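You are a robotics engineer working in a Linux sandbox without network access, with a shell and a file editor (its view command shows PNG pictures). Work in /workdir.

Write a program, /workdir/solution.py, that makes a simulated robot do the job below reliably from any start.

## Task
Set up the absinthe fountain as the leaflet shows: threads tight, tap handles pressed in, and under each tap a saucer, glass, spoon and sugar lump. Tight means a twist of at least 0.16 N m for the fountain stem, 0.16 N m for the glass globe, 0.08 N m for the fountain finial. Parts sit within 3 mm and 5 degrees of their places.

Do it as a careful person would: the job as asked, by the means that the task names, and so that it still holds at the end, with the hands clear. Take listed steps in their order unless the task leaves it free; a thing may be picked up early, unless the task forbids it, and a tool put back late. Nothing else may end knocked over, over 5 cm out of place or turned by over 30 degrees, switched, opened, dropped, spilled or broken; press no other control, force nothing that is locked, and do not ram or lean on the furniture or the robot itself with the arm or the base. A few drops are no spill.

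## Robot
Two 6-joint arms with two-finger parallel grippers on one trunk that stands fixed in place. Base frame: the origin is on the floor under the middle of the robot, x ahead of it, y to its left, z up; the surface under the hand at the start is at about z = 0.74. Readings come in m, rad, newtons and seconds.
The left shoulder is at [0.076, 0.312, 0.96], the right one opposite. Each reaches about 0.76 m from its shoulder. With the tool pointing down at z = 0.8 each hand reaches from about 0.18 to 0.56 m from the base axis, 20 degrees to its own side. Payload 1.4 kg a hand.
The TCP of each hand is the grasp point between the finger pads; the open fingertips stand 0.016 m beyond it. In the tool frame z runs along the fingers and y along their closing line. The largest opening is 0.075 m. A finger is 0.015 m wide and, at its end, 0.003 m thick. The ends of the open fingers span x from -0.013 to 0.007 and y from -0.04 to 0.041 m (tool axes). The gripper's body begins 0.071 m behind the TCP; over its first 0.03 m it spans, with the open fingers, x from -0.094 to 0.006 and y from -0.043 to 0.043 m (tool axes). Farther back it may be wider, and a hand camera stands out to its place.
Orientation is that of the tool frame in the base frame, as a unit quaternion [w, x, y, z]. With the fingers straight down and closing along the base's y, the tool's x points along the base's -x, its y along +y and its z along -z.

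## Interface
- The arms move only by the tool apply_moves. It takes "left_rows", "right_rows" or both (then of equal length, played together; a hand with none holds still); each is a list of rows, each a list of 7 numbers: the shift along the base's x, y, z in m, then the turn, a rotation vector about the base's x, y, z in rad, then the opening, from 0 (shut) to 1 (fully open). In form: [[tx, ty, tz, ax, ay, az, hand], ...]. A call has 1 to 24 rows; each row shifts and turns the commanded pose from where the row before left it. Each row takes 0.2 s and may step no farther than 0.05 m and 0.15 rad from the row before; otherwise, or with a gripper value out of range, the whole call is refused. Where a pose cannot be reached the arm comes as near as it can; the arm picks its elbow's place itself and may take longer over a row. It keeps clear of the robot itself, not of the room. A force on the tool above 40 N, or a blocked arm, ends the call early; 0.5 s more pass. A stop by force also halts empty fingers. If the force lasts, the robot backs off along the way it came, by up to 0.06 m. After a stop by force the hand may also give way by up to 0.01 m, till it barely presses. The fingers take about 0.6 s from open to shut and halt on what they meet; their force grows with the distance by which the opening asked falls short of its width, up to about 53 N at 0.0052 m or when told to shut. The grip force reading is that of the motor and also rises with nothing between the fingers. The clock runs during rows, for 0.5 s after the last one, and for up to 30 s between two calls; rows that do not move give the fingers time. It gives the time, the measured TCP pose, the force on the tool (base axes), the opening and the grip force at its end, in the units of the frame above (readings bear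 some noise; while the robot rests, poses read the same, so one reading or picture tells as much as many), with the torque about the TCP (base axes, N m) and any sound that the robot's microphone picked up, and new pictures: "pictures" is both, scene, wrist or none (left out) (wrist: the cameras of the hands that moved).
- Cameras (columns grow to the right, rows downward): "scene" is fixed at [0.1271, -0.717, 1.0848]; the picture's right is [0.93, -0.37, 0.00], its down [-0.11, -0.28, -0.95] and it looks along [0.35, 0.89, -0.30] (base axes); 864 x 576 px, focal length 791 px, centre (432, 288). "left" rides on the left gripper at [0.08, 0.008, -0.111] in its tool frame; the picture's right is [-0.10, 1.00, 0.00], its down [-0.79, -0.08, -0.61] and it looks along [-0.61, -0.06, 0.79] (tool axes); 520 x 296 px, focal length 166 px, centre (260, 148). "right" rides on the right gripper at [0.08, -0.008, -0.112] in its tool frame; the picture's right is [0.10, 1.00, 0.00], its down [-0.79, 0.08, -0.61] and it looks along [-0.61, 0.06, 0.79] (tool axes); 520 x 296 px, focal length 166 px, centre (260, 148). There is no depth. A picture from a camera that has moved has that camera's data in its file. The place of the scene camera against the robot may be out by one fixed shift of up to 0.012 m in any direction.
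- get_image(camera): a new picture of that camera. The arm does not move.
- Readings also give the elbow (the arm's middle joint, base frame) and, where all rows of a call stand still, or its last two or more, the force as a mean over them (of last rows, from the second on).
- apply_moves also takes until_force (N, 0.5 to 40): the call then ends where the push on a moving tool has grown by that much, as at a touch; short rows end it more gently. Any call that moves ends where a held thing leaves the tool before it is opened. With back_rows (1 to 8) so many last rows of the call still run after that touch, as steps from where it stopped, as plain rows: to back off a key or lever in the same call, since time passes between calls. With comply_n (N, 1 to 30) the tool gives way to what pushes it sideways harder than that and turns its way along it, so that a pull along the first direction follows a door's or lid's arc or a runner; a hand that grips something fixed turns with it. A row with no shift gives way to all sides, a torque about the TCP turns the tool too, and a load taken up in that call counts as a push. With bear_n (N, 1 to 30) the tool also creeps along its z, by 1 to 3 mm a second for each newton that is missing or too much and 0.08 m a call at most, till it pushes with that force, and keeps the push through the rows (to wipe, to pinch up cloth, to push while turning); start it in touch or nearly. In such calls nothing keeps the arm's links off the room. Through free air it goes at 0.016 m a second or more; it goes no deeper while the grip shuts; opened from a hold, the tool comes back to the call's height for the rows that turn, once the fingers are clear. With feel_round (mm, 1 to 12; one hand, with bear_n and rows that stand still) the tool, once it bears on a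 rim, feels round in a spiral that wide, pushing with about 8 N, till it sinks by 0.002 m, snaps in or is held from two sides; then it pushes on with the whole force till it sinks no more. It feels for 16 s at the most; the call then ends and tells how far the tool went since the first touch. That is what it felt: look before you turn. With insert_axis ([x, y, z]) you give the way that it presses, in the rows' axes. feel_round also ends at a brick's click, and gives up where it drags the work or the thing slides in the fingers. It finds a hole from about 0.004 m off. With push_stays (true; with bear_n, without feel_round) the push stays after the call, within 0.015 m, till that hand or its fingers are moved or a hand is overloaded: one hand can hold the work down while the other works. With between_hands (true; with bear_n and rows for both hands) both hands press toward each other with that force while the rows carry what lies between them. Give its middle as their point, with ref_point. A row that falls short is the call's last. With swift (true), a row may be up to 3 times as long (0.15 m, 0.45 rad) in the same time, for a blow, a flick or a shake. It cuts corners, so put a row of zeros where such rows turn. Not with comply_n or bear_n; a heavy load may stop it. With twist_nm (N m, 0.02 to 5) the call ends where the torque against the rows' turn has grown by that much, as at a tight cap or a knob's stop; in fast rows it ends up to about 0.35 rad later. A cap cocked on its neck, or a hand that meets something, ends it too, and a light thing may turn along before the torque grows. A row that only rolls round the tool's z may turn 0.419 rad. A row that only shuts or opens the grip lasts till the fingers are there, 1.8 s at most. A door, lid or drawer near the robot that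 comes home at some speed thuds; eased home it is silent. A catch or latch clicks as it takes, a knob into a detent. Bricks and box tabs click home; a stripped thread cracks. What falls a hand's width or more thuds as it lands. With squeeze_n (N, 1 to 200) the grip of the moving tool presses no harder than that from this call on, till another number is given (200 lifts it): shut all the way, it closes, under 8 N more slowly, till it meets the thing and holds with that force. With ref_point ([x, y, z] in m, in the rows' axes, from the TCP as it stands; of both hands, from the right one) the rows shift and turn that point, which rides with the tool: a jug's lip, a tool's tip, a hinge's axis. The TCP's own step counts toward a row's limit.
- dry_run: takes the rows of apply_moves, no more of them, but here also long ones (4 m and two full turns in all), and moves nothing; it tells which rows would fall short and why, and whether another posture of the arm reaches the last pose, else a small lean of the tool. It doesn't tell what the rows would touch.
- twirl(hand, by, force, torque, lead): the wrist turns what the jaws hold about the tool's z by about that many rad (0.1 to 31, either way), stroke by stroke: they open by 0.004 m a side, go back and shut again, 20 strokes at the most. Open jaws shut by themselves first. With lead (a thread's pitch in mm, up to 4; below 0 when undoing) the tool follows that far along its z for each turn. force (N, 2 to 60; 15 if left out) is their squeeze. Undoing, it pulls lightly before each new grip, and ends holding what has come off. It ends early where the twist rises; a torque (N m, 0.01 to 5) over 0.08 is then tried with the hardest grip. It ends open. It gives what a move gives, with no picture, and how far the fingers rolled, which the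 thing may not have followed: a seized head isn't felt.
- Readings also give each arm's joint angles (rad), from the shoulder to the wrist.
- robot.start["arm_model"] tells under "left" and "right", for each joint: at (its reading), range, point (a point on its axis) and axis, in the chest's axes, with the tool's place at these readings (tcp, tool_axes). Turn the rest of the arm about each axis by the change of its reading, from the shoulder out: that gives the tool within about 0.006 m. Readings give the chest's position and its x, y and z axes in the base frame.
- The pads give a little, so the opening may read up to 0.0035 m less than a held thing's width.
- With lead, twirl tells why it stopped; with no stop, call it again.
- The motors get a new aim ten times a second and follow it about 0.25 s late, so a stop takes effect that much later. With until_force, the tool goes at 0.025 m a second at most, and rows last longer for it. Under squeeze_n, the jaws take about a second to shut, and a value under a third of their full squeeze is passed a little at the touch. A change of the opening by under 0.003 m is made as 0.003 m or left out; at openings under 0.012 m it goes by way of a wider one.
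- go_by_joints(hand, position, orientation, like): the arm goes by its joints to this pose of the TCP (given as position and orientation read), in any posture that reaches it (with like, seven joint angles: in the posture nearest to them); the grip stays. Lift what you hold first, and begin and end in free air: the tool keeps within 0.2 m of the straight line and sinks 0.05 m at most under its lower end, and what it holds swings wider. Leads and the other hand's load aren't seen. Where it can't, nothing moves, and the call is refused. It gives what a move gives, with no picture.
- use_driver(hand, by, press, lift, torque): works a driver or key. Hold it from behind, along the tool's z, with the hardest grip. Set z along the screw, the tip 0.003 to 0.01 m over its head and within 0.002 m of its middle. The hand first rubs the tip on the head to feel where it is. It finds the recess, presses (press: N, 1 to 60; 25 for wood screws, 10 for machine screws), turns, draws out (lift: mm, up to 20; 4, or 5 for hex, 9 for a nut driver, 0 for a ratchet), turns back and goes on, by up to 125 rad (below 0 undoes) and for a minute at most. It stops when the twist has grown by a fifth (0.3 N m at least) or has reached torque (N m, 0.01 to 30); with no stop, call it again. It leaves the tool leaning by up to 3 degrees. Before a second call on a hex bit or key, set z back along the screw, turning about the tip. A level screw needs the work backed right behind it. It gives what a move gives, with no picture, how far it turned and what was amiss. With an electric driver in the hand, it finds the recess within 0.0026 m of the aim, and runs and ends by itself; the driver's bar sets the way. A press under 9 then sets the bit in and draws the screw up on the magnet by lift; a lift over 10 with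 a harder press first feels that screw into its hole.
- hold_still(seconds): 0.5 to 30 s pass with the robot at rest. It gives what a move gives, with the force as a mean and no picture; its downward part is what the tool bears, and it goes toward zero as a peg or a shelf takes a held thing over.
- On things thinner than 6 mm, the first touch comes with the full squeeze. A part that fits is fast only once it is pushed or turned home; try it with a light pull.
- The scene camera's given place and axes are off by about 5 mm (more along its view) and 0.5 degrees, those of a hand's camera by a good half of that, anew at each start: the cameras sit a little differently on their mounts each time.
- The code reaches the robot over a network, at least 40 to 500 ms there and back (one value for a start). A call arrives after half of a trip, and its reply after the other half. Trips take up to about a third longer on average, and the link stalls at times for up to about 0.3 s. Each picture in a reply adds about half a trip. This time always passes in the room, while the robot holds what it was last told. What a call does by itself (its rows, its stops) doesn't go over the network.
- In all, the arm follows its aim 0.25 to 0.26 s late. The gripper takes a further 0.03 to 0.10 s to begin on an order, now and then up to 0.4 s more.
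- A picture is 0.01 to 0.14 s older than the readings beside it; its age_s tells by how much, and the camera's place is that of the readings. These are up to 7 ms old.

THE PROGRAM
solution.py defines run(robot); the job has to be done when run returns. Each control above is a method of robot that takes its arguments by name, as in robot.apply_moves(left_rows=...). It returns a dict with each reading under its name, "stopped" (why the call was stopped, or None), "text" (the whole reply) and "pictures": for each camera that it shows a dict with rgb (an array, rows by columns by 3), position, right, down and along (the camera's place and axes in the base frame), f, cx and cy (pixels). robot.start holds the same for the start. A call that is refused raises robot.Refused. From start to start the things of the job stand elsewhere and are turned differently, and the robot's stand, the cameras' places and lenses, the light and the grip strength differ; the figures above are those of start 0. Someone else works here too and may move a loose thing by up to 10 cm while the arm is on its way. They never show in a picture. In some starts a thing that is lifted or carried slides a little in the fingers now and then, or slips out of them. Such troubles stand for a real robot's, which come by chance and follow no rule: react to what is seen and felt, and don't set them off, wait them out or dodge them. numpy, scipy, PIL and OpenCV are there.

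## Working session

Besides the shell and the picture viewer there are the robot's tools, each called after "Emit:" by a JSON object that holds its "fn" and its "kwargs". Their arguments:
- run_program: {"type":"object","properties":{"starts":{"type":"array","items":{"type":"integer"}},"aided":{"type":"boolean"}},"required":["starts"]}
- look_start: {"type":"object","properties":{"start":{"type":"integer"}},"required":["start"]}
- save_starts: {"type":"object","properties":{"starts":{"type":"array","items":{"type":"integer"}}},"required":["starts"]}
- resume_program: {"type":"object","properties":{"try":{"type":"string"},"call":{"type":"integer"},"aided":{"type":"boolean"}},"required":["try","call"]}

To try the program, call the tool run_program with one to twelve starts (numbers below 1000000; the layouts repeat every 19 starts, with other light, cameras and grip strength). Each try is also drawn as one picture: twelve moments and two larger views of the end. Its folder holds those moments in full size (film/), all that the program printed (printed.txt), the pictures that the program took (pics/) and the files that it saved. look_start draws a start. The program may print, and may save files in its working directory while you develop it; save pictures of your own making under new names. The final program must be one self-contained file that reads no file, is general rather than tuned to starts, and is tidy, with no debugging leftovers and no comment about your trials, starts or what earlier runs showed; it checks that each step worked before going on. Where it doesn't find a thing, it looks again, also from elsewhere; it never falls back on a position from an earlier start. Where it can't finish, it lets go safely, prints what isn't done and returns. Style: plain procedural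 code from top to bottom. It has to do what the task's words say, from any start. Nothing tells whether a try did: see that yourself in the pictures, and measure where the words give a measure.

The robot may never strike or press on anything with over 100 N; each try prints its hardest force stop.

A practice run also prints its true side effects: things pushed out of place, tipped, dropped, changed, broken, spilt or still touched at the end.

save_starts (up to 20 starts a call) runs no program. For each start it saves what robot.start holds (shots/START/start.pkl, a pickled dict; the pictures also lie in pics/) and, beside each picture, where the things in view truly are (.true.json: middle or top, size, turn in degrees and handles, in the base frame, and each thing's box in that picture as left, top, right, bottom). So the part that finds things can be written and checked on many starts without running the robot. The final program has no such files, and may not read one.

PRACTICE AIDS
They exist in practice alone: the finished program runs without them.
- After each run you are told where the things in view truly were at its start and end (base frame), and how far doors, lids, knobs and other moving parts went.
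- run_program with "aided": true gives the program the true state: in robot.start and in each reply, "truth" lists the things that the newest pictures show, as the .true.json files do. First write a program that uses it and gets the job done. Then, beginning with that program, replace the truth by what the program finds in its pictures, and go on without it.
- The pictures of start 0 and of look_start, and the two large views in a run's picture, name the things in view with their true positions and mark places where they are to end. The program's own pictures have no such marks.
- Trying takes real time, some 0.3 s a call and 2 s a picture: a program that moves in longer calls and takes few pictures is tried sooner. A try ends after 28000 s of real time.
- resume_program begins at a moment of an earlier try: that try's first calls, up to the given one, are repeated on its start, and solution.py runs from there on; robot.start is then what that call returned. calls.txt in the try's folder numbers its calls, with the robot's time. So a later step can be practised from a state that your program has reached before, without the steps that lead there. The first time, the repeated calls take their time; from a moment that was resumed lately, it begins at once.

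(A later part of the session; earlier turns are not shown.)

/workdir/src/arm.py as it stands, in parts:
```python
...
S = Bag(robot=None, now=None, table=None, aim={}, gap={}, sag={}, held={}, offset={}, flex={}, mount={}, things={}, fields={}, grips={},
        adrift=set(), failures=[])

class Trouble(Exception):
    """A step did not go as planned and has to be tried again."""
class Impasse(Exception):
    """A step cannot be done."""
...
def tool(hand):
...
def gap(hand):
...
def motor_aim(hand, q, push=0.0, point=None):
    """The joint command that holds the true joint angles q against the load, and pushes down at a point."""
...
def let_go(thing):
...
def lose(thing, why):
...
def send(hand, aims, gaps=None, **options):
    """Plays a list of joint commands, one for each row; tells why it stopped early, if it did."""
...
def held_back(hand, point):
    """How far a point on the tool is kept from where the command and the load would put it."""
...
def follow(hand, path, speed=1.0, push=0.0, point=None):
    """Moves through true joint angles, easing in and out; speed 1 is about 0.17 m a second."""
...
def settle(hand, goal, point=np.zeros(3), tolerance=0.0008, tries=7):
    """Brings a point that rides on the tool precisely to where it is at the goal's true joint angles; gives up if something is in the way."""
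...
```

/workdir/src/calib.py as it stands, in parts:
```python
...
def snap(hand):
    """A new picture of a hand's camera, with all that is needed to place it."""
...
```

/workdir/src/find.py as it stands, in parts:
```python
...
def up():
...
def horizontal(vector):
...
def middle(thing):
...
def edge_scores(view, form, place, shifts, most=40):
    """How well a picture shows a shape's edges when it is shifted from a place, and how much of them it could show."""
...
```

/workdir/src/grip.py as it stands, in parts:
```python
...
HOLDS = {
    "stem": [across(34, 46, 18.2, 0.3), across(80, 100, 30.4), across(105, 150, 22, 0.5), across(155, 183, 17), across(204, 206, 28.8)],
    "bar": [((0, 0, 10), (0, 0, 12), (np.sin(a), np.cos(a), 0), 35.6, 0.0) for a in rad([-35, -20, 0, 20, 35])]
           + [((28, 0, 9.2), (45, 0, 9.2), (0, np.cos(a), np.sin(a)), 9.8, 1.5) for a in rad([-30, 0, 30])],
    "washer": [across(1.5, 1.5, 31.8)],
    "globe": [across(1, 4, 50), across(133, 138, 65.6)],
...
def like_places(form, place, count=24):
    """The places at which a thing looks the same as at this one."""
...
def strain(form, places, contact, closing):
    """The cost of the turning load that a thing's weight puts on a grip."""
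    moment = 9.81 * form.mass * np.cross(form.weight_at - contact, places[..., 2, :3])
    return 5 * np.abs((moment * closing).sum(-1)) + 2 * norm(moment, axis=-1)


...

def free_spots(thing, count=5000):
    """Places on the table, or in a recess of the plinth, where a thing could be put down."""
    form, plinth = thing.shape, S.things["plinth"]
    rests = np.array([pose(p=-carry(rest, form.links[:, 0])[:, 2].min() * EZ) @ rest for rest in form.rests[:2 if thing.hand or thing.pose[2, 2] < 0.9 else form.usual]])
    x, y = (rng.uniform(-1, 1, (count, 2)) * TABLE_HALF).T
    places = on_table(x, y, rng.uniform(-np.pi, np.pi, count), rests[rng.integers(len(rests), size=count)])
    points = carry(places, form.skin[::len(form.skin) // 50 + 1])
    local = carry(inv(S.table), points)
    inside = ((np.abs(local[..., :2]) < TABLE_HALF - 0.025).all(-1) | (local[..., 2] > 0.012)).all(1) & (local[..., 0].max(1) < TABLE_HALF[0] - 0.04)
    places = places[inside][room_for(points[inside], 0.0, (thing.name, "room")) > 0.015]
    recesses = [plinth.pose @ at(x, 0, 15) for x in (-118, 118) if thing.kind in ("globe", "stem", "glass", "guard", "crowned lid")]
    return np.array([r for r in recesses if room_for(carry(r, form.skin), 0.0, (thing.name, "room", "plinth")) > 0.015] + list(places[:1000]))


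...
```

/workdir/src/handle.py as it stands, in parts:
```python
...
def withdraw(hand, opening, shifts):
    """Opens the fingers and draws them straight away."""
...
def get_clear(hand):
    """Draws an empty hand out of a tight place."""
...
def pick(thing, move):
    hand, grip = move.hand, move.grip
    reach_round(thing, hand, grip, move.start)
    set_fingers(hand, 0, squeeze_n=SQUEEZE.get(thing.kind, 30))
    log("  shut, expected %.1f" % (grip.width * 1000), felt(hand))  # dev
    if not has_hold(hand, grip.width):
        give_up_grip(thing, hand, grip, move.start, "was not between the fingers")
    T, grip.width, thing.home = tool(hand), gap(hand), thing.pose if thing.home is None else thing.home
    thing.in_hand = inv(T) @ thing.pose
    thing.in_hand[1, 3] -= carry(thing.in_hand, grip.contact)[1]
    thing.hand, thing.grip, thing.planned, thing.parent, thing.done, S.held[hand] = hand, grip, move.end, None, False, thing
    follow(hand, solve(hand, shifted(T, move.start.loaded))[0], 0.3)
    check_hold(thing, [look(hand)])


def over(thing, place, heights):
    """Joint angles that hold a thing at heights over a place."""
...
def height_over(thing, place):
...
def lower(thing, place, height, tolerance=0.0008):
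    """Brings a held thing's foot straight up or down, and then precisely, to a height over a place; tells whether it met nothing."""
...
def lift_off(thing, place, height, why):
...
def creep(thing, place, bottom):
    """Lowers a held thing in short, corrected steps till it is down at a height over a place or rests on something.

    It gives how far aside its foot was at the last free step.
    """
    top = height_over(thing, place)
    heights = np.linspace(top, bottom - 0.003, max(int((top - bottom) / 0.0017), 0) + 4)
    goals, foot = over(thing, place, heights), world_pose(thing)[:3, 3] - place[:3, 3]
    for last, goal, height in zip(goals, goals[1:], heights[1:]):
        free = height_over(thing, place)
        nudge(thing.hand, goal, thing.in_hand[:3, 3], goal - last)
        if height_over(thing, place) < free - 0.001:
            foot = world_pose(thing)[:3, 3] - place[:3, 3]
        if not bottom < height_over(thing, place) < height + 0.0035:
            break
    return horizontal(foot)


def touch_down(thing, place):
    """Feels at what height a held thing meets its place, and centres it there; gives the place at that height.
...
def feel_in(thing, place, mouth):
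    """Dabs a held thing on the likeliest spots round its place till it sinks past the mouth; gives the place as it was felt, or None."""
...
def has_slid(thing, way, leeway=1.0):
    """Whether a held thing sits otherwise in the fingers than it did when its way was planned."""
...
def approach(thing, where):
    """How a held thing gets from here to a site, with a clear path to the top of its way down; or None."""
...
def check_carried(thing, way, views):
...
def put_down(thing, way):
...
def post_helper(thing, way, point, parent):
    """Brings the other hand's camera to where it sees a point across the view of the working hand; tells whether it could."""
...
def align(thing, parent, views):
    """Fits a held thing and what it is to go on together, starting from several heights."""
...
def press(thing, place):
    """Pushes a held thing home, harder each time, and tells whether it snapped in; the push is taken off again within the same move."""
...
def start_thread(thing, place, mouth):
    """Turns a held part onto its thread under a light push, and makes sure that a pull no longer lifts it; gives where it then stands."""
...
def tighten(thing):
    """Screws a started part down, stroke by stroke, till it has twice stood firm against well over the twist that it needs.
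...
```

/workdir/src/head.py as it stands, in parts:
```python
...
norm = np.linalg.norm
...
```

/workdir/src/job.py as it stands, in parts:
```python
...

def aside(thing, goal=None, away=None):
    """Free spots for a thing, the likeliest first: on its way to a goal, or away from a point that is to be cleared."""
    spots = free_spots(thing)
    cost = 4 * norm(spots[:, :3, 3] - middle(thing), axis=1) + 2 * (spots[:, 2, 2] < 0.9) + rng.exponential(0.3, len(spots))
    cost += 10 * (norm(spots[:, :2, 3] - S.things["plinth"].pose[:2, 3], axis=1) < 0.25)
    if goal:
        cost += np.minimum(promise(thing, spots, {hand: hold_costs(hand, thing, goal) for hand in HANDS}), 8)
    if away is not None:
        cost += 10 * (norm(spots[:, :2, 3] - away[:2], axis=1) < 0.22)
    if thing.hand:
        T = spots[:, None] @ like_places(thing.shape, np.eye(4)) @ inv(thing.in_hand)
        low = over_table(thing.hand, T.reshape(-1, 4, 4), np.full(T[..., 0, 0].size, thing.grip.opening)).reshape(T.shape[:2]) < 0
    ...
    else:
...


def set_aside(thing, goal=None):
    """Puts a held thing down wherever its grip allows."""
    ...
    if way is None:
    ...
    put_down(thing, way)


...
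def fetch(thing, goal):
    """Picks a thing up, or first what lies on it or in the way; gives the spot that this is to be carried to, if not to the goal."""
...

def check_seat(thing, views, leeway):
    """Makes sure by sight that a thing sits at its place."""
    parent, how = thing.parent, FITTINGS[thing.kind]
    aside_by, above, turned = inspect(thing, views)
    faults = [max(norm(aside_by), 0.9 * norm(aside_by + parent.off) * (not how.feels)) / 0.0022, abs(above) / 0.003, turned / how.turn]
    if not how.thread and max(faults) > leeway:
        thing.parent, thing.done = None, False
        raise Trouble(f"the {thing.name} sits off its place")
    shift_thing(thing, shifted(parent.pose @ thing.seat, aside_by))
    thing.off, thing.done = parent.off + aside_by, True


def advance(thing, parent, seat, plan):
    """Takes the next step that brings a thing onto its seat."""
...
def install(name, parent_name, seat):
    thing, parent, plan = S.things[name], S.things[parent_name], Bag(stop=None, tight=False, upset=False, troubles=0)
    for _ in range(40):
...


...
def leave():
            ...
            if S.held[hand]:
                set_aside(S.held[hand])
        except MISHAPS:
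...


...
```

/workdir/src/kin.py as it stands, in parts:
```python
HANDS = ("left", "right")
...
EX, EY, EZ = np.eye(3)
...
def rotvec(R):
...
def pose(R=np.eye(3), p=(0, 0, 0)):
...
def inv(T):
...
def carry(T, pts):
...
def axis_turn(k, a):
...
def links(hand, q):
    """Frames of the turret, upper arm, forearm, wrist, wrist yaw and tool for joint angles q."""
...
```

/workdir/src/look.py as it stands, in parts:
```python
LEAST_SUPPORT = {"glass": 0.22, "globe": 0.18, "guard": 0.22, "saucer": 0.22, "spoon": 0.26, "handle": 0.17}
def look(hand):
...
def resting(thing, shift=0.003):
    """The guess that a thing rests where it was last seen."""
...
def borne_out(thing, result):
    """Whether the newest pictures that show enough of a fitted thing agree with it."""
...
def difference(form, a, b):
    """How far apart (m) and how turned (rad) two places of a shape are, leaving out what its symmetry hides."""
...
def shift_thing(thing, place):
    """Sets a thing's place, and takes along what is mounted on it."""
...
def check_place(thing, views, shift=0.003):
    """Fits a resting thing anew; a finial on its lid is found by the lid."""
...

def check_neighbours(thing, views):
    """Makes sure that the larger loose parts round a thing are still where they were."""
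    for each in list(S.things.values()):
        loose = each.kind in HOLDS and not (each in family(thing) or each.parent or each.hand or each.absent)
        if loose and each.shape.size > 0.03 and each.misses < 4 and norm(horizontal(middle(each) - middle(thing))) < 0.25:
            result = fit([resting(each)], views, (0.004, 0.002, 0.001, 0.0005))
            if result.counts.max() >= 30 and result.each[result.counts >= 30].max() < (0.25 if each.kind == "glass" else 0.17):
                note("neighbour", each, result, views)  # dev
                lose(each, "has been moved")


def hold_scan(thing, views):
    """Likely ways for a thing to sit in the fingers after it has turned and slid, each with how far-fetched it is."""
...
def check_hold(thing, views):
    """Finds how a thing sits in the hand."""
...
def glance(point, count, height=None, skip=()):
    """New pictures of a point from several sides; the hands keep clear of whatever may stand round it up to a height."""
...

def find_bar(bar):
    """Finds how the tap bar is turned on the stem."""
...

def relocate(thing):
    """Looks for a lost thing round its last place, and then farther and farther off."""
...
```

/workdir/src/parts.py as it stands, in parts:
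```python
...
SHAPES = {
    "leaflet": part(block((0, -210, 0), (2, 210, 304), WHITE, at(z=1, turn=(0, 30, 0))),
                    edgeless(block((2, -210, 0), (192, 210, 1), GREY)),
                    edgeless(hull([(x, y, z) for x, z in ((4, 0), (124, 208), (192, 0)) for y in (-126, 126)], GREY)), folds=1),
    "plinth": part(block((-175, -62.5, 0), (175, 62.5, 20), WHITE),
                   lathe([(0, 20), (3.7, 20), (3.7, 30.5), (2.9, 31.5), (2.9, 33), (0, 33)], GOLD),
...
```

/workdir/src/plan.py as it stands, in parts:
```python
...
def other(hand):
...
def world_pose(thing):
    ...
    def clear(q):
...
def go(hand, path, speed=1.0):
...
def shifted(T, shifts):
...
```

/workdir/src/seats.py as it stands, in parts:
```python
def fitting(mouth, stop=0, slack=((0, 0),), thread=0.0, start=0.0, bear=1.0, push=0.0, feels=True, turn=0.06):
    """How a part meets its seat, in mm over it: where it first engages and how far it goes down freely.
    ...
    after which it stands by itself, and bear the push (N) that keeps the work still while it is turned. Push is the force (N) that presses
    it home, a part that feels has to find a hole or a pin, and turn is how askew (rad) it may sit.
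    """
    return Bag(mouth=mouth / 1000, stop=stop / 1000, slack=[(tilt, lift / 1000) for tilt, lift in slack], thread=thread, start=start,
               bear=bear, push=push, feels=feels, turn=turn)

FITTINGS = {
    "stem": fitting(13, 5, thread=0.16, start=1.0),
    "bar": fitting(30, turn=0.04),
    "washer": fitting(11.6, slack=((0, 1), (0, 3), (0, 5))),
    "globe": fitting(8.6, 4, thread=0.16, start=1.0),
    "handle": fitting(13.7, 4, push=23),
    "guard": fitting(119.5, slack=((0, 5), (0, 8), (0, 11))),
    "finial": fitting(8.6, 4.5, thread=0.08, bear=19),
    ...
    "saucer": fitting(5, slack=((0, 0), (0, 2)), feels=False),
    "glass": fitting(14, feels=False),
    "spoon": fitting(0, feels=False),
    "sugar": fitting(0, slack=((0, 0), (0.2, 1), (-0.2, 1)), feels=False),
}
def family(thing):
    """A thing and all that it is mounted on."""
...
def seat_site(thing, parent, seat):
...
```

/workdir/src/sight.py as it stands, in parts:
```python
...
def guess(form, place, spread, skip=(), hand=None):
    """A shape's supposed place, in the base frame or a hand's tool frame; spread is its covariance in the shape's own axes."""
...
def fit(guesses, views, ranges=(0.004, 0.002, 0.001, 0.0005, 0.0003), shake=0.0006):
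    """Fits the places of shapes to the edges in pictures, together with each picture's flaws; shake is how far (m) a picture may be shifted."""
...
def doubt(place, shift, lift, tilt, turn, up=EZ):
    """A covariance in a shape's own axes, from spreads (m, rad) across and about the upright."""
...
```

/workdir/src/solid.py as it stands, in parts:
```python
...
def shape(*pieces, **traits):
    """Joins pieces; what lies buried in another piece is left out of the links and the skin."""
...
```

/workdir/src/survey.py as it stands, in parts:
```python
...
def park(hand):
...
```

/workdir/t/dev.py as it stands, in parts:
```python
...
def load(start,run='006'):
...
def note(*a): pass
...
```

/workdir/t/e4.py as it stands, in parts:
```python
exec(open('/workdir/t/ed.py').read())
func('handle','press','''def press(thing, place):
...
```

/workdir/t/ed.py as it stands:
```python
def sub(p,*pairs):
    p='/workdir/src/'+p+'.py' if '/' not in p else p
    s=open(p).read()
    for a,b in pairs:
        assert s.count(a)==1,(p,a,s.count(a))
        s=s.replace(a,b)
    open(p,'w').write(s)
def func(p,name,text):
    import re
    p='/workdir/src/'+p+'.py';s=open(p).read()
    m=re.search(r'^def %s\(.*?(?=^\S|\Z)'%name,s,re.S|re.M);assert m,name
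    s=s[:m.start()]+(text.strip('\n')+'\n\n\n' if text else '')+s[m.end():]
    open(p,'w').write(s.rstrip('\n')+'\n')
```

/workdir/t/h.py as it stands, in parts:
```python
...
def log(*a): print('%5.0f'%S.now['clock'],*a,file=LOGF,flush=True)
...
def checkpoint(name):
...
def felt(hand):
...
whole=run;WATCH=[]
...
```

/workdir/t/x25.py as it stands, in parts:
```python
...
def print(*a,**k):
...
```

```bash
cd /workdir; sed -n 90,130p t/dev.py; cat > t/d1.py <<'E'
exec(open('/workdir/t/dev.py').read())
rows=[]
for d in sorted(glob.glob('runs/03[6-9]_*')+glob.glob('runs/04*')):
    last=None
    for p in sorted(glob.glob(d+'/fits/f*.pkl')):
        f=pickle.load(open(p,'rb'))
        if f['what'] in('hold','hold again') and last in ('place','hold0'):
            t=f['things'][f['name']];form=SHAPES[t['kind']];g=t['grip'];T=t['pose']@inv(t['in_hand'])
            m=9.81*form.mass*np.cross(form.weight_at-g.contact,t['pose'][2,:3]);c=inv(t['in_hand'])[:3,1]
            r=np.degrees(rotvec(f['place'][:3,:3]@t['in_hand'][:3,:3].T))
            row=(t['kind'],abs(m@c),norm(m),r[1],np.hypot(r[0],r[2]),g.contact*1000,d[5:],np.degrees(np.arccos(t['pose'][2,2])))
            if f['what']=='hold again': rows[-1]=row
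            else: rows.append(row)
            last='hold0' if f['what']=='hold' and last=='place' else 'x'
        else: last=f['what']
        if f['what']=='hold' and last=='hold0': pass
for r in sorted(rows,key=lambda r:(r[0],r[1])):
    if r[2]>0.04 or abs(r[3])>5: print('%-8s mc %.3f m %.3f droop %5.1f other %4.1f at %s %s tilt %.0f'%(r[0],r[1],r[2],r[3],r[4],r[5].round(),r[6],r[7]))
E
python3 t/d1.py
```

```text
    for t in S.things.values(): t.parent=S.things.get(t.parent)
    S.held={h:next((t for t in S.things.values() if t.hand==h),None) for h in HANDS}
    V=[Bag(**{a:(cv2.imdecode(b,-1) if a in('rgb','mask') else b) for a,b in pickle.load(open(f'{d}/fits/v{i:03d}.pkl','rb')).items()}) for i in f['views']]
    return Bag(**f),S.things[f['name']],V
def crop(v,items,X,r,skip=(),n=400):
    z=unit(X-v.pose[:3,3]);x=unit(np.cross(z,EZ));T=pose(np.stack([x,np.cross(z,x),z],1),X);xs=np.linspace(-r,r,n);eye=v.pose[:3,3]
    u=np.float32(project(v,carry(T,np.stack([*np.meshgrid(xs,xs),np.zeros((n,n))],-1)))[0]);im=cv2.remap(v.rgb,u[...,0],u[...,1],cv2.INTER_CUBIC)
    for form,place in items:
        e=edges_in(v,form,place,screens_before(v,carry(place,form.centre),form.size,skip),most=150);d=e.points-eye;L=carry(inv(T),eye+d*(((X-eye)@z)/(d@z))[:,None])
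        for a,b,_ in L: cv2.circle(im,(int((a-xs[0])/(xs[1]-xs[0])*16),int((b-xs[0])/(xs[1]-xs[0])*16)),12,(0,255,0),-1,cv2.LINE_AA,4)
    return im
def note(*a): pass
def log(*a): print(*a)
def moment(run,k,cp,count=None):
    """state at fit k of a run (calibration from checkpoint cp), with the fit applied"""
    d=sorted(glob.glob(f'/workdir/runs/{run}*'),key=len)[0];st=int(d.split('start')[-1])
    if cp: c=pickle.load(open(cp if '/' in cp else f'{d}/cp_{cp}.pkl','rb'))
    else: load(st);c=dict(adrift=set())
    for key in('things','held','last','count'): c.pop(key,0)
    S.__dict__.update(c);f,th,V=fitload(run,k);C=pickle.load(open(f'{d}/calls.pkl','rb'))
    last=[x for x in C if x[1]!='get_image' and x[3]['clock']<=V[-1].time+.01][-1];S.now=last[3];S.aim=last[4]
    if f.hand: th.in_hand=f.place
    else: th.pose=f.place
    return f,th,V
def ghosts():
    G={n:add_thing('ghost '+n,S.things[n].shape,np.eye(4)) for n,p,seat in STEPS[:2]+STEPS[3:6]}
    for n,p,seat in STEPS[:2]+STEPS[3:6]: G[n].pose=(G[p].pose if p in G else S.things[p].pose)@seat;G[n].since=1e9
def cpload(run,cp):
    d=f'/workdir/runs/{run}';c=pickle.load(open(f'{d}/cp_{cp}.pkl','rb'));things=c.pop('things');held=c.pop('held');S.now=c.pop('last');c.pop('count');S.__dict__.update(c);S.things={};S.fields={}
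    for n,t in things.items(): add_thing(n,SURROUNDINGS if n=='room' else SHAPES[t['kind']],t['pose']).__dict__.update(t)
    for t in S.things.values(): t.parent=S.things.get(t.parent)
    S.held={h:S.things.get(n) for h,n in held.items()}
globe    mc 0.007 m 0.325 droop   0.0 other  0.4 at [  0.   0. 137.] 040_start29 tilt 64
globe    mc 0.007 m 0.325 droop  -0.2 other  0.1 at [ -0.  -1. 137.] 040_start29 tilt 64
globe    mc 0.064 m 0.323 droop  -6.0 other  0.8 at [  0.   0. 137.] 040_start21 tilt 65
globe    mc 0.090 m 0.324 droop  -0.8 other  0.6 at [  0.   0. 137.] 039_start32 tilt 65
globe    mc 0.092 m 0.324 droop  -2.7 other  0.5 at [ -1.  -0. 137.] 039_start32 tilt 65
globe    mc 0.119 m 0.325 droop   3.1 other  0.1 at [ -0.  -0. 137.] 039_start24 tilt 66
globe    mc 0.119 m 0.326 droop  -0.8 other  0.4 at [  0.   0. 137.] 039_start24 tilt 66
globe    mc 0.165 m 0.319 droop -18.6 other  0.0 at [  0.   0. 135.] 039_start26 tilt 66
globe    mc 0.189 m 0.192 droop  39.9 other  0.5 at [0. 0. 2.] 040_start30 tilt 66
globe    mc 0.213 m 0.325 droop -13.6 other  0.2 at [  0.   0. 136.] 039_start19 tilt 66
globe    mc 0.216 m 0.327 droop -18.0 other  0.1 at [  0.   0. 138.] 040_start31 tilt 65
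saucer   mc 0.000 m 0.055 droop   0.4 other  0.7 at [ 1. 47. 15.] 037_start3 tilt 1
saucer   mc 0.000 m 0.056 droop   0.2 other  0.8 at [ 1. 48. 15.] 039_start26 tilt 1
saucer   mc 0.000 m 0.055 droop  -0.3 other  0.5 at [ 0. 47. 15.] 038_start3 tilt 1
saucer   mc 0.000 m 0.056 droop   1.3 other  1.2 at [ 1. 48. 15.] 040_start29 tilt 1
saucer   mc 0.000 m 0.056 droop   0.0 other  0.1 at [ 1. 48. 15.] 038_start13 tilt 1
saucer   mc 0.000 m 0.054 droop  -0.6 other  0.9 at [ 1. 46. 15.] 038_start13 tilt 1
saucer   mc 0.000 m 0.055 droop   0.6 other  0.5 at [ 1. 46. 14.] 038_start3 tilt 0
saucer   mc 0.000 m 0.056 droop   0.6 other  1.4 at [ 0. 48. 16.] 038_start5 tilt 1
saucer   mc 0.000 m 0.056 droop   0.2 other  1.6 at [ 0. 48. 16.] 037_start3 tilt 1
saucer   mc 0.000 m 0.056 droop  -1.0 other  0.5 at [ 1. 48. 14.] 036_start3 tilt 0
saucer   mc 0.000 m 0.056 droop  -0.1 other  1.7 at [ 0. 47. 15.] 040_start31 tilt 1
saucer   mc 0.000 m 0.056 droop   0.1 other  0.4 at [ 1. 48. 15.] 038_start5 tilt 1
saucer   mc 0.000 m 0.056 droop  -0.4 other  1.2 at [ 0. 48. 16.] 038_start3 tilt 1
saucer   mc 0.000 m 0.056 droop  -0.1 other  0.1 at [ 1. 48. 15.] 037_start1 tilt 1
saucer   mc 0.000 m 0.056 droop  -0.6 other  0.3 at [ 2. 48. 14.] 037_start5 tilt 1
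saucer   mc 0.000 m 0.056 droop   1.2 other  0.6 at [ 1. 47. 14.] 037_start3 tilt 1
saucer   mc 0.000 m 0.056 droop  -0.1 other  1.2 at [ 1. 48. 15.] 038_start18 tilt 1
saucer   mc 0.000 m 0.056 droop  -0.6 other  2.0 at [ 0. 48. 16.] 038_start7 tilt 0
saucer   mc 0.000 m 0.056 droop  -1.1 other  1.5 at [ 0. 48. 16.] 040_start29 tilt 1
saucer   mc 0.000 m 0.055 droop   0.1 other  0.3 at [ 0. 47. 14.] 037_start11 tilt 1
saucer   mc 0.000 m 0.055 droop  -0.6 other  1.3 at [-0. 47. 15.] 038_start15 tilt 1
saucer   mc 0.000 m 0.055 droop   0.6 other  0.6 at [ 0. 47. 14.] 038_start17 tilt 1
saucer   mc 0.001 m 0.056 droop   0.7 other  1.2 at [ 0. 48. 14.] 038_start15 tilt 0
saucer   mc 0.001 m 0.055 droop   0.3 other  2.0 at [ 0. 47. 15.] 038_start3 tilt 0
saucer   mc 0.001 m 0.056 droop  -1.4 other  1.3 at [ 0. 48. 16.] 039_start26 tilt 1
saucer   mc 0.001 m 0.056 droop  -0.2 other  1.6 at [ 0. 47. 16.] 039_start19 tilt 1
saucer   mc 0.001 m 0.055 droop   0.0 other  1.6 at [ 0. 47. 15.] 039_start22 tilt 1
saucer   mc 0.001 m 0.055 droop  -0.5 other  0.8 at [-0. 47. 15.] 039_start19 tilt 1
saucer   mc 0.001 m 0.056 droop  -0.8 other  1.6 at [ 0. 48. 16.] 040_start27 tilt 0
saucer   mc 0.001 m 0.056 droop  -1.6 other  1.7 at [ 0. 48. 16.] 036_start3 tilt 1
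saucer   mc 0.001 m 0.056 droop  -0.3 other  1.8 at [ 0. 48. 16.] 037_start7 tilt 0
saucer   mc 0.001 m 0.055 droop   0.9 other  1.0 at [-0. 47. 14.] 040_start31 tilt 1
saucer   mc 0.001 m 0.056 droop  -0.3 other  0.8 at [ 1. 48. 13.] 038_start7 tilt 0
saucer   mc 0.001 m 0.056 droop  -1.0 other  1.6 at [ 0. 48. 16.] 038_start13 tilt 1
saucer   mc 0.001 m 0.055 droop   2.7 other  0.6 at [ 0. 47. 15.] 040_start27 tilt 1
saucer   mc 0.001 m 0.056 droop  -0.6 other  1.4 at [ 0. 48. 16.] 038_start15 tilt 1
saucer   mc 0.001 m 0.056 droop  -0.5 other  1.4 at [ 0. 48. 16.] 037_start13 tilt 1
saucer   mc 0.001 m 0.056 droop  -1.3 other  1.5 at [ 0. 48. 16.] 037_start11 tilt 1
saucer   mc 0.001 m 0.056 droop   0.3 other  0.7 at [ 1. 47. 15.] 038_start17 tilt 1
saucer   mc 0.001 m 0.056 droop   0.7 other  0.7 at [ 0. 48. 14.] 037_start13 tilt 1
saucer   mc 0.001 m 0.056 droop  -0.8 other  1.6 at [ 0. 48. 16.] 040_start29 tilt 1
saucer   mc 0.001 m 0.054 droop   0.1 other  1.0 at [-0. 46. 14.] 039_start22 tilt 1
saucer   mc 0.001 m 0.056 droop  -0.3 other  1.9 at [ 0. 48. 16.] 036_start7 tilt 1
saucer   mc 0.001 m 0.056 droop  -0.4 other  1.5 at [ 0. 48. 16.] 038_start15 tilt 0
saucer   mc 0.001 m 0.055 droop   0.6 other  0.9 at [ 0. 47. 14.] 039_start32 tilt 1
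saucer   mc 0.001 m 0.056 droop   0.1 other  1.3 at [ 0. 48. 16.] 037_start3 tilt 1
saucer   mc 0.001 m 0.055 droop  -0.2 other  2.1 at [ 0. 47. 15.] 038_start17 tilt 1
saucer   mc 0.001 m 0.056 droop  -0.8 other  1.4 at [ 0. 48. 16.] 038_start15 tilt 0
saucer   mc 0.001 m 0.056 droop   0.9 other  1.9 at [ 1. 48. 16.] 040_start27 tilt 0
saucer   mc 0.001 m 0.055 droop  -0.5 other  1.9 at [ 0. 47. 15.] 037_start11 tilt 1
saucer   mc 0.001 m 0.056 droop  -0.8 other  1.4 at [ 0. 48. 16.] 040_start21 tilt 1
saucer   mc 0.001 m 0.056 droop  -1.1 other  1.5 at [ 0. 48. 16.] 038_start7 tilt 1
saucer   mc 0.001 m 0.055 droop  -0.1 other  1.5 at [ 0. 47. 15.] 040_start21 tilt 1
saucer   mc 0.001 m 0.056 droop   2.5 other  1.0 at [ 1. 47. 14.] 039_start24 tilt 1
saucer   mc 0.001 m 0.055 droop  -0.1 other  1.0 at [ 0. 47. 15.] 038_start13 tilt 1
saucer   mc 0.001 m 0.055 droop  -1.1 other  1.1 at [ 2. 47. 15.] 038_start15 tilt 0
saucer   mc 0.001 m 0.056 droop  -1.0 other  1.2 at [ 0. 48. 16.] 039_start32 tilt 1
saucer   mc 0.001 m 0.056 droop  -0.5 other  0.5 at [ 2. 48. 14.] 037_start7 tilt 0
saucer   mc 0.001 m 0.056 droop  -0.9 other  1.1 at [ 0. 48. 16.] 038_start18 tilt 1
saucer   mc 0.001 m 0.057 droop  -0.2 other  0.2 at [ 1. 48. 14.] 038_start5 tilt 1
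saucer   mc 0.001 m 0.056 droop  -0.4 other  1.8 at [ 0. 47. 15.] 040_start27 tilt 1
saucer   mc 0.001 m 0.056 droop  -0.9 other  1.9 at [ 0. 48. 16.] 039_start22 tilt 1
saucer   mc 0.001 m 0.056 droop  -0.0 other  0.3 at [-0. 47. 14.] 039_start22 tilt 1
saucer   mc 0.001 m 0.055 droop   0.7 other  0.6 at [-0. 47. 15.] 040_start21 tilt 1
saucer   mc 0.001 m 0.056 droop  -0.9 other  1.3 at [ 0. 48. 16.] 039_start32 tilt 1
saucer   mc 0.001 m 0.055 droop  -0.3 other  1.4 at [ 0. 47. 15.] 036_start5 tilt 1
saucer   mc 0.001 m 0.056 droop  -0.5 other  1.1 at [ 0. 48. 16.] 037_start7 tilt 1
saucer   mc 0.001 m 0.056 droop  -0.2 other  1.6 at [ 0. 48. 16.] 037_start1 tilt 1
saucer   mc 0.001 m 0.056 droop   0.0 other  1.5 at [ 0. 48. 16.] 038_start18 tilt 1
saucer   mc 0.001 m 0.056 droop   0.9 other  1.1 at [-0. 48. 15.] 037_start11 tilt 1
saucer   mc 0.001 m 0.056 droop  -0.6 other  1.6 at [ 0. 48. 16.] 037_start5 tilt 1
saucer   mc 0.001 m 0.056 droop  -1.4 other  1.6 at [ 0. 48. 16.] 038_start17 tilt 1
saucer   mc 0.001 m 0.056 droop  -1.3 other  2.2 at [ 0. 48. 16.] 037_start1 tilt 0
saucer   mc 0.001 m 0.056 droop  -1.2 other  2.6 at [ 0. 47. 15.] 040_start25 tilt 1
saucer   mc 0.001 m 0.056 droop  -0.5 other  1.9 at [ 0. 48. 16.] 037_start5 tilt 1
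saucer   mc 0.001 m 0.056 droop  -0.6 other  1.5 at [ 0. 48. 16.] 039_start26 tilt 1
saucer   mc 0.001 m 0.056 droop  -0.4 other  1.7 at [ 0. 48. 16.] 039_start24 tilt 1
saucer   mc 0.001 m 0.056 droop  -0.0 other  0.1 at [ 0. 48. 14.] 037_start5 tilt 1
saucer   mc 0.001 m 0.055 droop  -0.4 other  0.8 at [ 0. 47. 15.] 039_start24 tilt 1
saucer   mc 0.001 m 0.056 droop  -0.8 other  2.0 at [ 0. 48. 16.] 040_start25 tilt 1
saucer   mc 0.001 m 0.056 droop   0.5 other  0.5 at [-0. 48. 16.] 040_start29 tilt 1
saucer   mc 0.001 m 0.056 droop  -0.1 other  2.0 at [ 0. 48. 16.] 036_start3 tilt 0
saucer   mc 0.001 m 0.056 droop  -0.6 other  1.6 at [ 0. 48. 16.] 038_start5 tilt 1
saucer   mc 0.001 m 0.056 droop  -0.4 other  1.4 at [ 0. 48. 16.] 037_start1 tilt 1
saucer   mc 0.001 m 0.056 droop  -0.2 other  1.3 at [ 0. 48. 16.] 036_start5 tilt 0
saucer   mc 0.001 m 0.056 droop   1.2 other  1.1 at [-0. 48. 15.] 039_start32 tilt 1
saucer   mc 0.001 m 0.055 droop   0.4 other  0.8 at [ 0. 47. 15.] 040_start31 tilt 1
saucer   mc 0.001 m 0.056 droop  -0.5 other  1.6 at [ 0. 48. 16.] 038_start5 tilt 1
saucer   mc 0.001 m 0.056 droop   0.2 other  1.7 at [ 0. 48. 16.] 038_start18 tilt 1
saucer   mc 0.001 m 0.056 droop  -0.4 other  1.6 at [ 0. 48. 16.] 039_start24 tilt 1
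saucer   mc 0.001 m 0.056 droop  -0.5 other  0.7 at [-0. 47. 16.] 037_start7 tilt 1
saucer   mc 0.001 m 0.056 droop   0.1 other  0.2 at [-0. 47. 15.] 039_start26 tilt 1
saucer   mc 0.002 m 0.055 droop   0.4 other  1.0 at [-0. 47. 14.] 039_start19 tilt 1
saucer   mc 0.002 m 0.056 droop -15.1 other  0.5 at [ 0. 48. 16.] 038_start1 tilt 1
saucer   mc 0.002 m 0.056 droop  -0.4 other  2.0 at [ 0. 47. 16.] 039_start19 tilt 1
saucer   mc 0.002 m 0.055 droop  -0.2 other  0.2 at [-1. 47. 14.] 036_start5 tilt 1
saucer   mc 0.002 m 0.056 droop   0.2 other  0.2 at [-0. 48. 14.] 036_start5 tilt 0
saucer   mc 0.002 m 0.056 droop  -0.5 other  1.4 at [ 0. 47. 15.] 040_start31 tilt 1
saucer   mc 0.002 m 0.055 droop  -0.7 other  0.7 at [-0. 47. 16.] 038_start7 tilt 1
saucer   mc 0.002 m 0.056 droop   0.3 other  0.2 at [-0. 48. 14.] 038_start5 tilt 1
saucer   mc 0.002 m 0.056 droop  -0.7 other  0.7 at [-1. 48. 15.] 037_start1 tilt 1
saucer   mc 0.002 m 0.055 droop   0.9 other  0.5 at [-1. 47. 15.] 036_start3 tilt 1
saucer   mc 0.002 m 0.056 droop   0.0 other  0.6 at [-1. 48. 16.] 040_start21 tilt 1
saucer   mc 0.002 m 0.057 droop  -1.1 other  0.8 at [-1. 48. 14.] 037_start1 tilt 0
saucer   mc 0.003 m 0.056 droop  -0.0 other  0.2 at [-1. 48. 14.] 040_start25 tilt 1
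saucer   mc 0.003 m 0.055 droop   0.2 other  0.4 at [-1. 47. 15.] 040_start25 tilt 1
saucer   mc 0.003 m 0.057 droop   0.6 other  0.6 at [-2. 48. 15.] 038_start18 tilt 1
stem     mc 0.001 m 0.001 droop  24.9 other  0.1 at [ 0.  0. 96.] 040_start27 tilt 92
stem     mc 0.003 m 0.003 droop -28.1 other  0.8 at [ 0.  0. 97.] 040_start27 tilt 91
stem     mc 0.004 m 0.005 droop -18.7 other  0.1 at [ 0.  0. 97.] 040_start29 tilt 91
stem     mc 0.047 m 0.047 droop  -0.1 other  0.0 at [ 0.  0. 86.] 040_start30 tilt 92
stem     mc 0.051 m 0.051 droop   1.0 other  0.3 at [-0.  0. 85.] 040_start30 tilt 92
stem     mc 0.054 m 0.054 droop   0.1 other  0.4 at [ 0.  0. 84.] 040_start21 tilt 93
stem     mc 0.055 m 0.055 droop   0.5 other  0.0 at [ 0.  1. 84.] 040_start21 tilt 93
stem     mc 0.164 m 0.164 droop   0.8 other  0.2 at [  0.   0. 132.] 039_start20 tilt 92
stem     mc 0.165 m 0.165 droop  -2.0 other  0.1 at [ -2.   0. 133.] 039_start20 tilt 92
```

```bash
cd /workdir; cp -r src src_040; cat > t/e41.py <<'E'
exec(open('/workdir/t/ed.py').read())
sub('seats',
 ('feels=True, turn=0.06):','feels=True, drop=None, turn=0.06):'),
 ('a part that feels has to find a hole or a pin, and turn is how askew (rad) it may sit.','a part that feels has to find a hole or a pin, drop is the height at which a part that nothing guides is centred and let go,\n    and turn is how askew (rad) it may sit.'),
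 ('feels=feels, turn=turn)','feels=feels, drop=drop and drop / 1000, turn=turn)'),
 ('slack=((0, 5), (0, 8), (0, 11)))','slack=((0, 2), (0, 4), (0, 7), (0, 10)), drop=0.5)'),
 ('fitting(14, feels=False)','fitting(14, feels=False, drop=2.5)'),
 ('"spoon": fitting(0, feels=False)','"spoon": fitting(0, feels=False, drop=1.2)'),
 ('(-0.2, 1)), feels=False)','(-0.2, 1)), feels=False, drop=1.2)'))
sub('handle',
 ("        if not bottom < height_over(thing, place) < height + 0.0035:\n","        if not bottom < height_over(thing, place) < height + 0.0035 or norm(horizontal(held_back(thing.hand, thing.in_hand[:3, 3]))) > 0.011:\n"),
 ("    check_hold(thing, [look(hand)])\n","    check_hold(thing, [look(hand)])\n    if has_slid(thing, move.start):\n        S.failures.append(T)\n"))
func('handle','insert','''
def slide_to(thing, place, height, push=0.0):
    """Moves a held thing straight down to a height over a place, if need be under a push; tells whether it got there."""
    if height_over(thing, place) > height + 0.002:
        q = over(thing, place, np.linspace(height_over(thing, place), height, 4)[1:])
        follow(thing.hand, q, 0.25, push, place[:3, 3])
        if push:
            follow(thing.hand, q[-1], 0.25)
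        log("  at %.1f push %.1f" % (height * 1000, push), (world_pose(thing)[:3, 3] - place[:3, 3]) * 1000, felt(thing.hand))  # dev
    return height_over(thing, place) < height + 0.0035 + 0.1 * height


def insert(thing, place, mouth):
    """Takes a held thing from just over the mouth down to its place; gives that place as it was felt."""
    felt_place, guided = feel_in(thing, place, mouth), thing.grip.contact[2] < 0.06
    for height in [*np.arange(mouth - 0.018, 0.004, -0.025), 0]:
        if felt_place is None:
            break
        down = slide_to(thing, felt_place, height)
        if guided:
            felt_place = shifted(felt_place, 0.7 * horizontal(world_pose(thing)[:3, 3] - felt_place[:3, 3]))
            down = down or slide_to(thing, felt_place, height, 1.5 + 9.81 * thing.shape.mass)
        if not down:
            felt_place = feel_in(thing, felt_place, height_over(thing, place))
    if felt_place is None:
        lift_off(thing, place, mouth + 0.012, "did not go in")
    return felt_place
''')
func('handle','release','''
def release(thing, place, way, drop=None):
    """Leaves a held thing at its place; unless it is to drop the last bit, the weight of a heavy one is handed over before the fingers open."""
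    hand, q = thing.hand, over(thing, place, drop or 0.0)
    let_go(thing)
    if drop:
        send(hand, [motor_aim(hand, q)] * 2, thing.grip.opening)
    elif thing.shape.mass > 0.1:
        follow(hand, q, 0.25)
        log("  handed", (carry(tool(hand), thing.in_hand[:3, 3]) - place[:3, 3]) * 1000, felt(hand))  # dev
    thing.pose = place
    withdraw(hand, thing.grip.opening, way.empty)
''')
func('handle','inspect','''
def fit_on_seat(thing, start, views, coarse):
    """Fits a thing and what it sits on together."""
    placed = guess(thing.shape, start, doubt(start, 0.003, 0.003, 0.04, 0.08, up()), [thing.name])
    placed.base = resting(thing.parent, 0.001 if thing.parent.parent else 0.003)
    fit([placed, placed.base], views, (0.008, 0.006, 0.004, 0.002, 0.001, 0.0005, 0.0003)[0 if coarse else 2:], 0.0012)
    note("inspect", thing, placed, views); note("inspect", thing.parent, placed.base, views)  # dev
    placed.seen = placed.counts.max(initial=0) >= 15 and placed.support > LEAST_SUPPORT.get(thing.kind, 0.22)
    placed.found, seat = thing.parent.pose @ inv(placed.base.place) @ placed.place, thing.parent.pose @ thing.seat
    waist = thing.shape.centre[2] * EZ * (thing.kind != "guard")
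    placed.off, placed.turned = carry(placed.found, waist) - carry(seat, waist), difference(thing.shape, seat, placed.found)[1]
    log("  off", placed.off * 1000, "%.1f deg" % (placed.turned * 57.3))  # dev
    return placed


def inspect(thing, views):
    """Fits a thing that has been left on its seat, from more sides if in doubt; gives how far it is off sideways and upward (m), and turned (rad)."""
    placed = fit_on_seat(thing, thing.pose, views, False)
    if not placed.seen or norm(placed.off) > 0.0018 or placed.turned > 0.04 or FITTINGS[thing.kind].drop and len(views) < 4:
        views = views[-3:] + glance(middle(thing), 3, skip=[t.name for t in S.things.values() if t in family(thing) or thing in family(t)])
        placed = fit_on_seat(thing, thing.pose, views, not placed.seen)
    if placed.support < 1.3 * LEAST_SUPPORT.get(thing.kind, 0.22):
        turned = fit_on_seat(thing, seat_scan(thing, views, 0.012), views, False)
        placed = turned if turned.support > 1.3 * max(placed.support, LEAST_SUPPORT.get(thing.kind, 0.22)) else placed
    if not placed.seen:
        if borne_out(thing.parent, placed.base) or not thing.parent.parent:
            thing.parent, thing.done = None, False
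        lose(family(thing)[-1], "is not where it was put")
    shift_thing(thing, placed.found)
    return horizontal(placed.off), placed.off @ up(), placed.turned
''')
func('handle','mount','''
def line_up(thing, parent, way, hands, height):
    """Centres a held thing by sight at a height over its seat, and gives the seat's place."""
    views, before = [snap(hand) for hand in hands], parent.pose
    if height_over(thing, way.place) > height + 0.005 or abs(gap(thing.hand) - thing.grip.width) > 0.0006:
        check_carried(thing, way, views)
    align(thing, parent, views)
    way.place = parent.pose @ inv(before) @ way.place
    settle(thing.hand, over(thing, way.place, height_over(thing, way.place)), thing.in_hand[:3, 3], 0.002)
    if not lower(thing, way.place, height, 0.0006) and height_over(thing, way.place) > height + 0.003:
        lift_off(thing, way.place, way.loaded[-1] @ up() + 0.008, "met something over its seat")
    return way.place


def mount(thing, parent, way):
    """Carries a held thing over its seat, lines it up by sight, and leaves it there; gives the hands that can see it."""
    how, hand, mouth = FITTINGS[thing.kind], thing.hand, way.loaded[-1] @ up() - 0.012
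    go(hand, way.path, 0.8)
    hands = [hand] + [other(hand)] * post_helper(thing, way, way.place[:3, 3] + (mouth + 0.004) * up(), parent)
    for height in (mouth + 0.004, mouth + 0.0029):
        place = line_up(thing, parent, way, hands, height)
    if how.feels:
        place = insert(thing, place, mouth)
    if how.drop:
        lower(thing, way.place, how.drop, 0.0008)
        place = line_up(thing, parent, way, hands, how.drop)
        log("  hover", (world_pose(thing)[:3, 3] - place[:3, 3]) * 1000, felt(hand))  # dev
    elif not how.feels:
        place = touch_down(thing, place)
    if how.push:
        place = shifted(place, -how.stop * up())
        if not press(thing, place):
            lift_off(thing, place, mouth + 0.016, "did not snap in")
    if how.start:
        park(other(hand))
        places = start_thread(thing, place, mouth)
        place, way.empty = places[-1], way.empty @ (places[-1] @ inv(place))[:3, :3].T
    release(thing, place, way, how.drop)
    return hands
''')
func('look','find_bar','''
def seat_scan(thing, views, reach):
    """The place at which a thing shows best if it has been turned on its seat, and shifted within a reach."""
    side, span = np.arange(-reach, reach + 0.001, 0.002), 2 * np.pi / thing.shape.folds if thing.shape.folds else 0.0
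    shifts = np.stack(np.meshgrid(side, side), -1).reshape(-1, 2) @ S.table[:3, :2].T
    places = thing.pose @ pose(axis_turn(2, np.linspace(-span / 2, span / 2, int(span * thing.shape.size / 0.003) + 1)))
    sums = np.array([sum((edge_scores(view, thing.shape, place, shifts, 100) for view in views), np.zeros((2, len(shifts)))) for place in places])
    S.fields.clear()
    turn, shift = np.unravel_index((sums[:, 0] / (sums[:, 1] + 3000)).argmax(), (len(places), len(shifts)))
    return shifted(places[turn], shifts[shift])


def find_bar(bar):
    """Finds how the tap bar is turned on the stem."""
    views = glance(middle(bar), 3, skip=[t.name for t in S.things.values() if family(t)[-1] is family(bar)[-1]])
    shift_thing(bar, seat_scan(bar, views, 0.0))
    check_place(bar, views, 0.002)
''')
func('look','check_neighbours','''
def check_neighbours(thing, views):
    """Makes sure that the larger loose parts round a thing are still where they were."""
    for each in list(S.things.values()):
        loose = each.kind in HOLDS and not (each in family(thing) or each.parent or each.hand or each.absent)
        if loose and each.shape.size > 0.03 and (thing.name, each.name) not in S.doubted and norm(horizontal(middle(each) - middle(thing))) < 0.25:
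            result = fit([resting(each)], views, (0.004, 0.002, 0.001, 0.0005))
            if result.counts.max() >= 30 and result.each[result.counts >= 30].max() < (0.22 if each.kind == "glass" else 0.17):
                note("neighbour", each, result, views)  # dev
                S.doubted.add((thing.name, each.name))
                lose(each, "has been moved")
''')
sub('arm',("adrift=set(), failures=[])","adrift=set(), doubted=set(), failures=[])"))
sub('grip',
 ("    return 5 * np.abs((moment * closing).sum(-1)) + 2 * norm(moment, axis=-1)","    twisting = np.abs((moment * closing).sum(-1))\n    return 5 * twisting + 25 * np.maximum(twisting - 0.12, 0) + 2 * norm(moment, axis=-1)"),
 ('def free_spots(thing, count=5000):\n    """Places on the table, or in a recess of the plinth, where a thing could be put down."""',
  'def free_spots(thing, lean=0.0, count=5000):\n    """Places on the table, or in a recess of the plinth, where a thing could be put down, if need be leaning by an angle."""'),
 ("    rests = np.array([pose(p=-carry(rest, form.links[:, 0])[:, 2].min() * EZ) @ rest for rest in form.rests[:2 if thing.hand or thing.pose[2, 2] < 0.9 else form.usual]])\n",
  "    rests = [pose(axis_turn(1, tilt)) @ rest for rest in form.rests[:2 if thing.hand or thing.pose[2, 2] < 0.9 else form.usual] for tilt in (-lean, lean)]\n    rests = np.array([pose(p=-carry(rest, form.links[:, 0])[:, 2].min() * EZ) @ rest for rest in rests])\n"))
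sub('job',
 ("def aside(thing, goal=None, away=None):","def aside(thing, goal=None, away=None, lean=0.0):"),
 ("    spots = free_spots(thing)\n","    spots = free_spots(thing, lean)\n"),
 ("                set_aside(S.held[hand])","                put_down(S.held[hand], spot_for(S.held[hand])[1])"),
 ("Bag(stop=None, tight=False, upset=False, troubles=0)","Bag(stop=None, tight=False, upset=False, troubles=0, lead=np.zeros(3))"))
func('job','set_aside','''
def spot_for(thing, goal=None):
    """A spot at which a held thing can be put down with the grip as it is, and the way there."""
    for lean in (0.0, 0.3, 0.6, 0.9):
        for spot in aside(thing, goal, lean=lean):
            way = approach(thing, spot)
            if way:
                log("===== aside", thing.name, way.place[:3, 3] * 1000, lean)  # dev
                return spot, way
    raise Trouble(f"there is no spot to put the {thing.name} down")
''')
func('job','check_seat','''
def check_seat(thing, views, leeway):
    """Makes sure by sight that a thing sits at its place, on its own seat and in the whole."""
    parent, how = thing.parent, FITTINGS[thing.kind]
    aside_by, above, turned = inspect(thing, views)
    thing.off = parent.off + aside_by
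    faults = [norm(aside_by) / 0.002, norm(thing.off) * (not how.feels) / 0.0026, abs(above) / 0.003, turned / how.turn]
    if not how.thread and max(faults) > leeway or how.push and not thing.snapped:
        thing.parent, thing.done = None, False
        raise Trouble(f"the {thing.name} sits off its place")
    shift_thing(thing, shifted(parent.pose @ thing.seat, aside_by))
    thing.done = True
''')
func('job','advance','''
def recover(thing, parent, seat):
    """Looks for whatever has been lost; a thing that was lost near its seat is first looked for on it."""
    if thing.lost and not thing.parent and not parent.lost and thing.misses % 2 == 0 and norm(thing.pose[:3, 3] - (parent.pose @ seat)[:3, 3]) < 0.05:
        thing.parent, thing.seat, thing.pose, thing.lost, thing.absent = parent, seat, parent.pose @ seat, False, False
        thing.misses += 1
        inspect(thing, [])
    for each in list(S.things.values()):
        needed = each is thing or each in family(parent)
        if each.lost or each.absent and needed:
            relocate(each)
        if each.absent and needed:
            raise Impasse(f"the {each.name} cannot be found")


def advance(thing, parent, seat, plan):
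    """Takes the next step that brings a thing onto its seat."""
    held, how, hands = S.held["left"] or S.held["right"], FITTINGS[thing.kind], []
    for hand in HANDS if plan.upset else ():
        get_clear(hand)
    plan.upset = False
    recover(thing, parent, seat)
    if thing.parent is None:
        goal = seat_site(thing, parent, inv(parent.pose) @ shifted(parent.pose @ seat, (plan.lead - parent.off / 2) * bool(how.drop)))
        if held is None:
            plan.stop, plan.tight = fetch(thing, goal), False
            return
        way = approach(held, plan.stop or goal) if plan.stop or held is thing else None
        if way is None:
            plan.stop, way = spot_for(held, goal if held is thing else None)
        if plan.stop:
            put_down(held, way)
            return
        hands = mount(thing, parent, way)
        thing.parent, thing.seat = parent, seat
        if not how.thread:
            rest = min(like_places(thing.shape, parent.pose @ seat), key=lambda place: norm(place - thing.pose))
            thing.pose = shifted(rest, horizontal(thing.pose[:3, 3] - rest[:3, 3]))
    if how.thread and not plan.tight:
        checkpoint(thing.name + "_started")  # dev
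        hands, plan.tight = tighten(thing), True
    if thing.kind == "finial":
        thing.done, parent.kind, parent.shape = True, "crowned lid", SHAPES["crowned lid"]
        del S.things[thing.name]
    else:
        check_seat(thing, [look(hand) for hand in hands], 1 + 0.1 * plan.troubles)
''')
E
python3 t/e41.py; grep -n "set_aside\|plan.lead" src/*.py
```

```text
src/job.py:125:        goal = seat_site(thing, parent, inv(parent.pose) @ shifted(parent.pose @ seat, (plan.lead - parent.off / 2) * bool(how.drop)))
```

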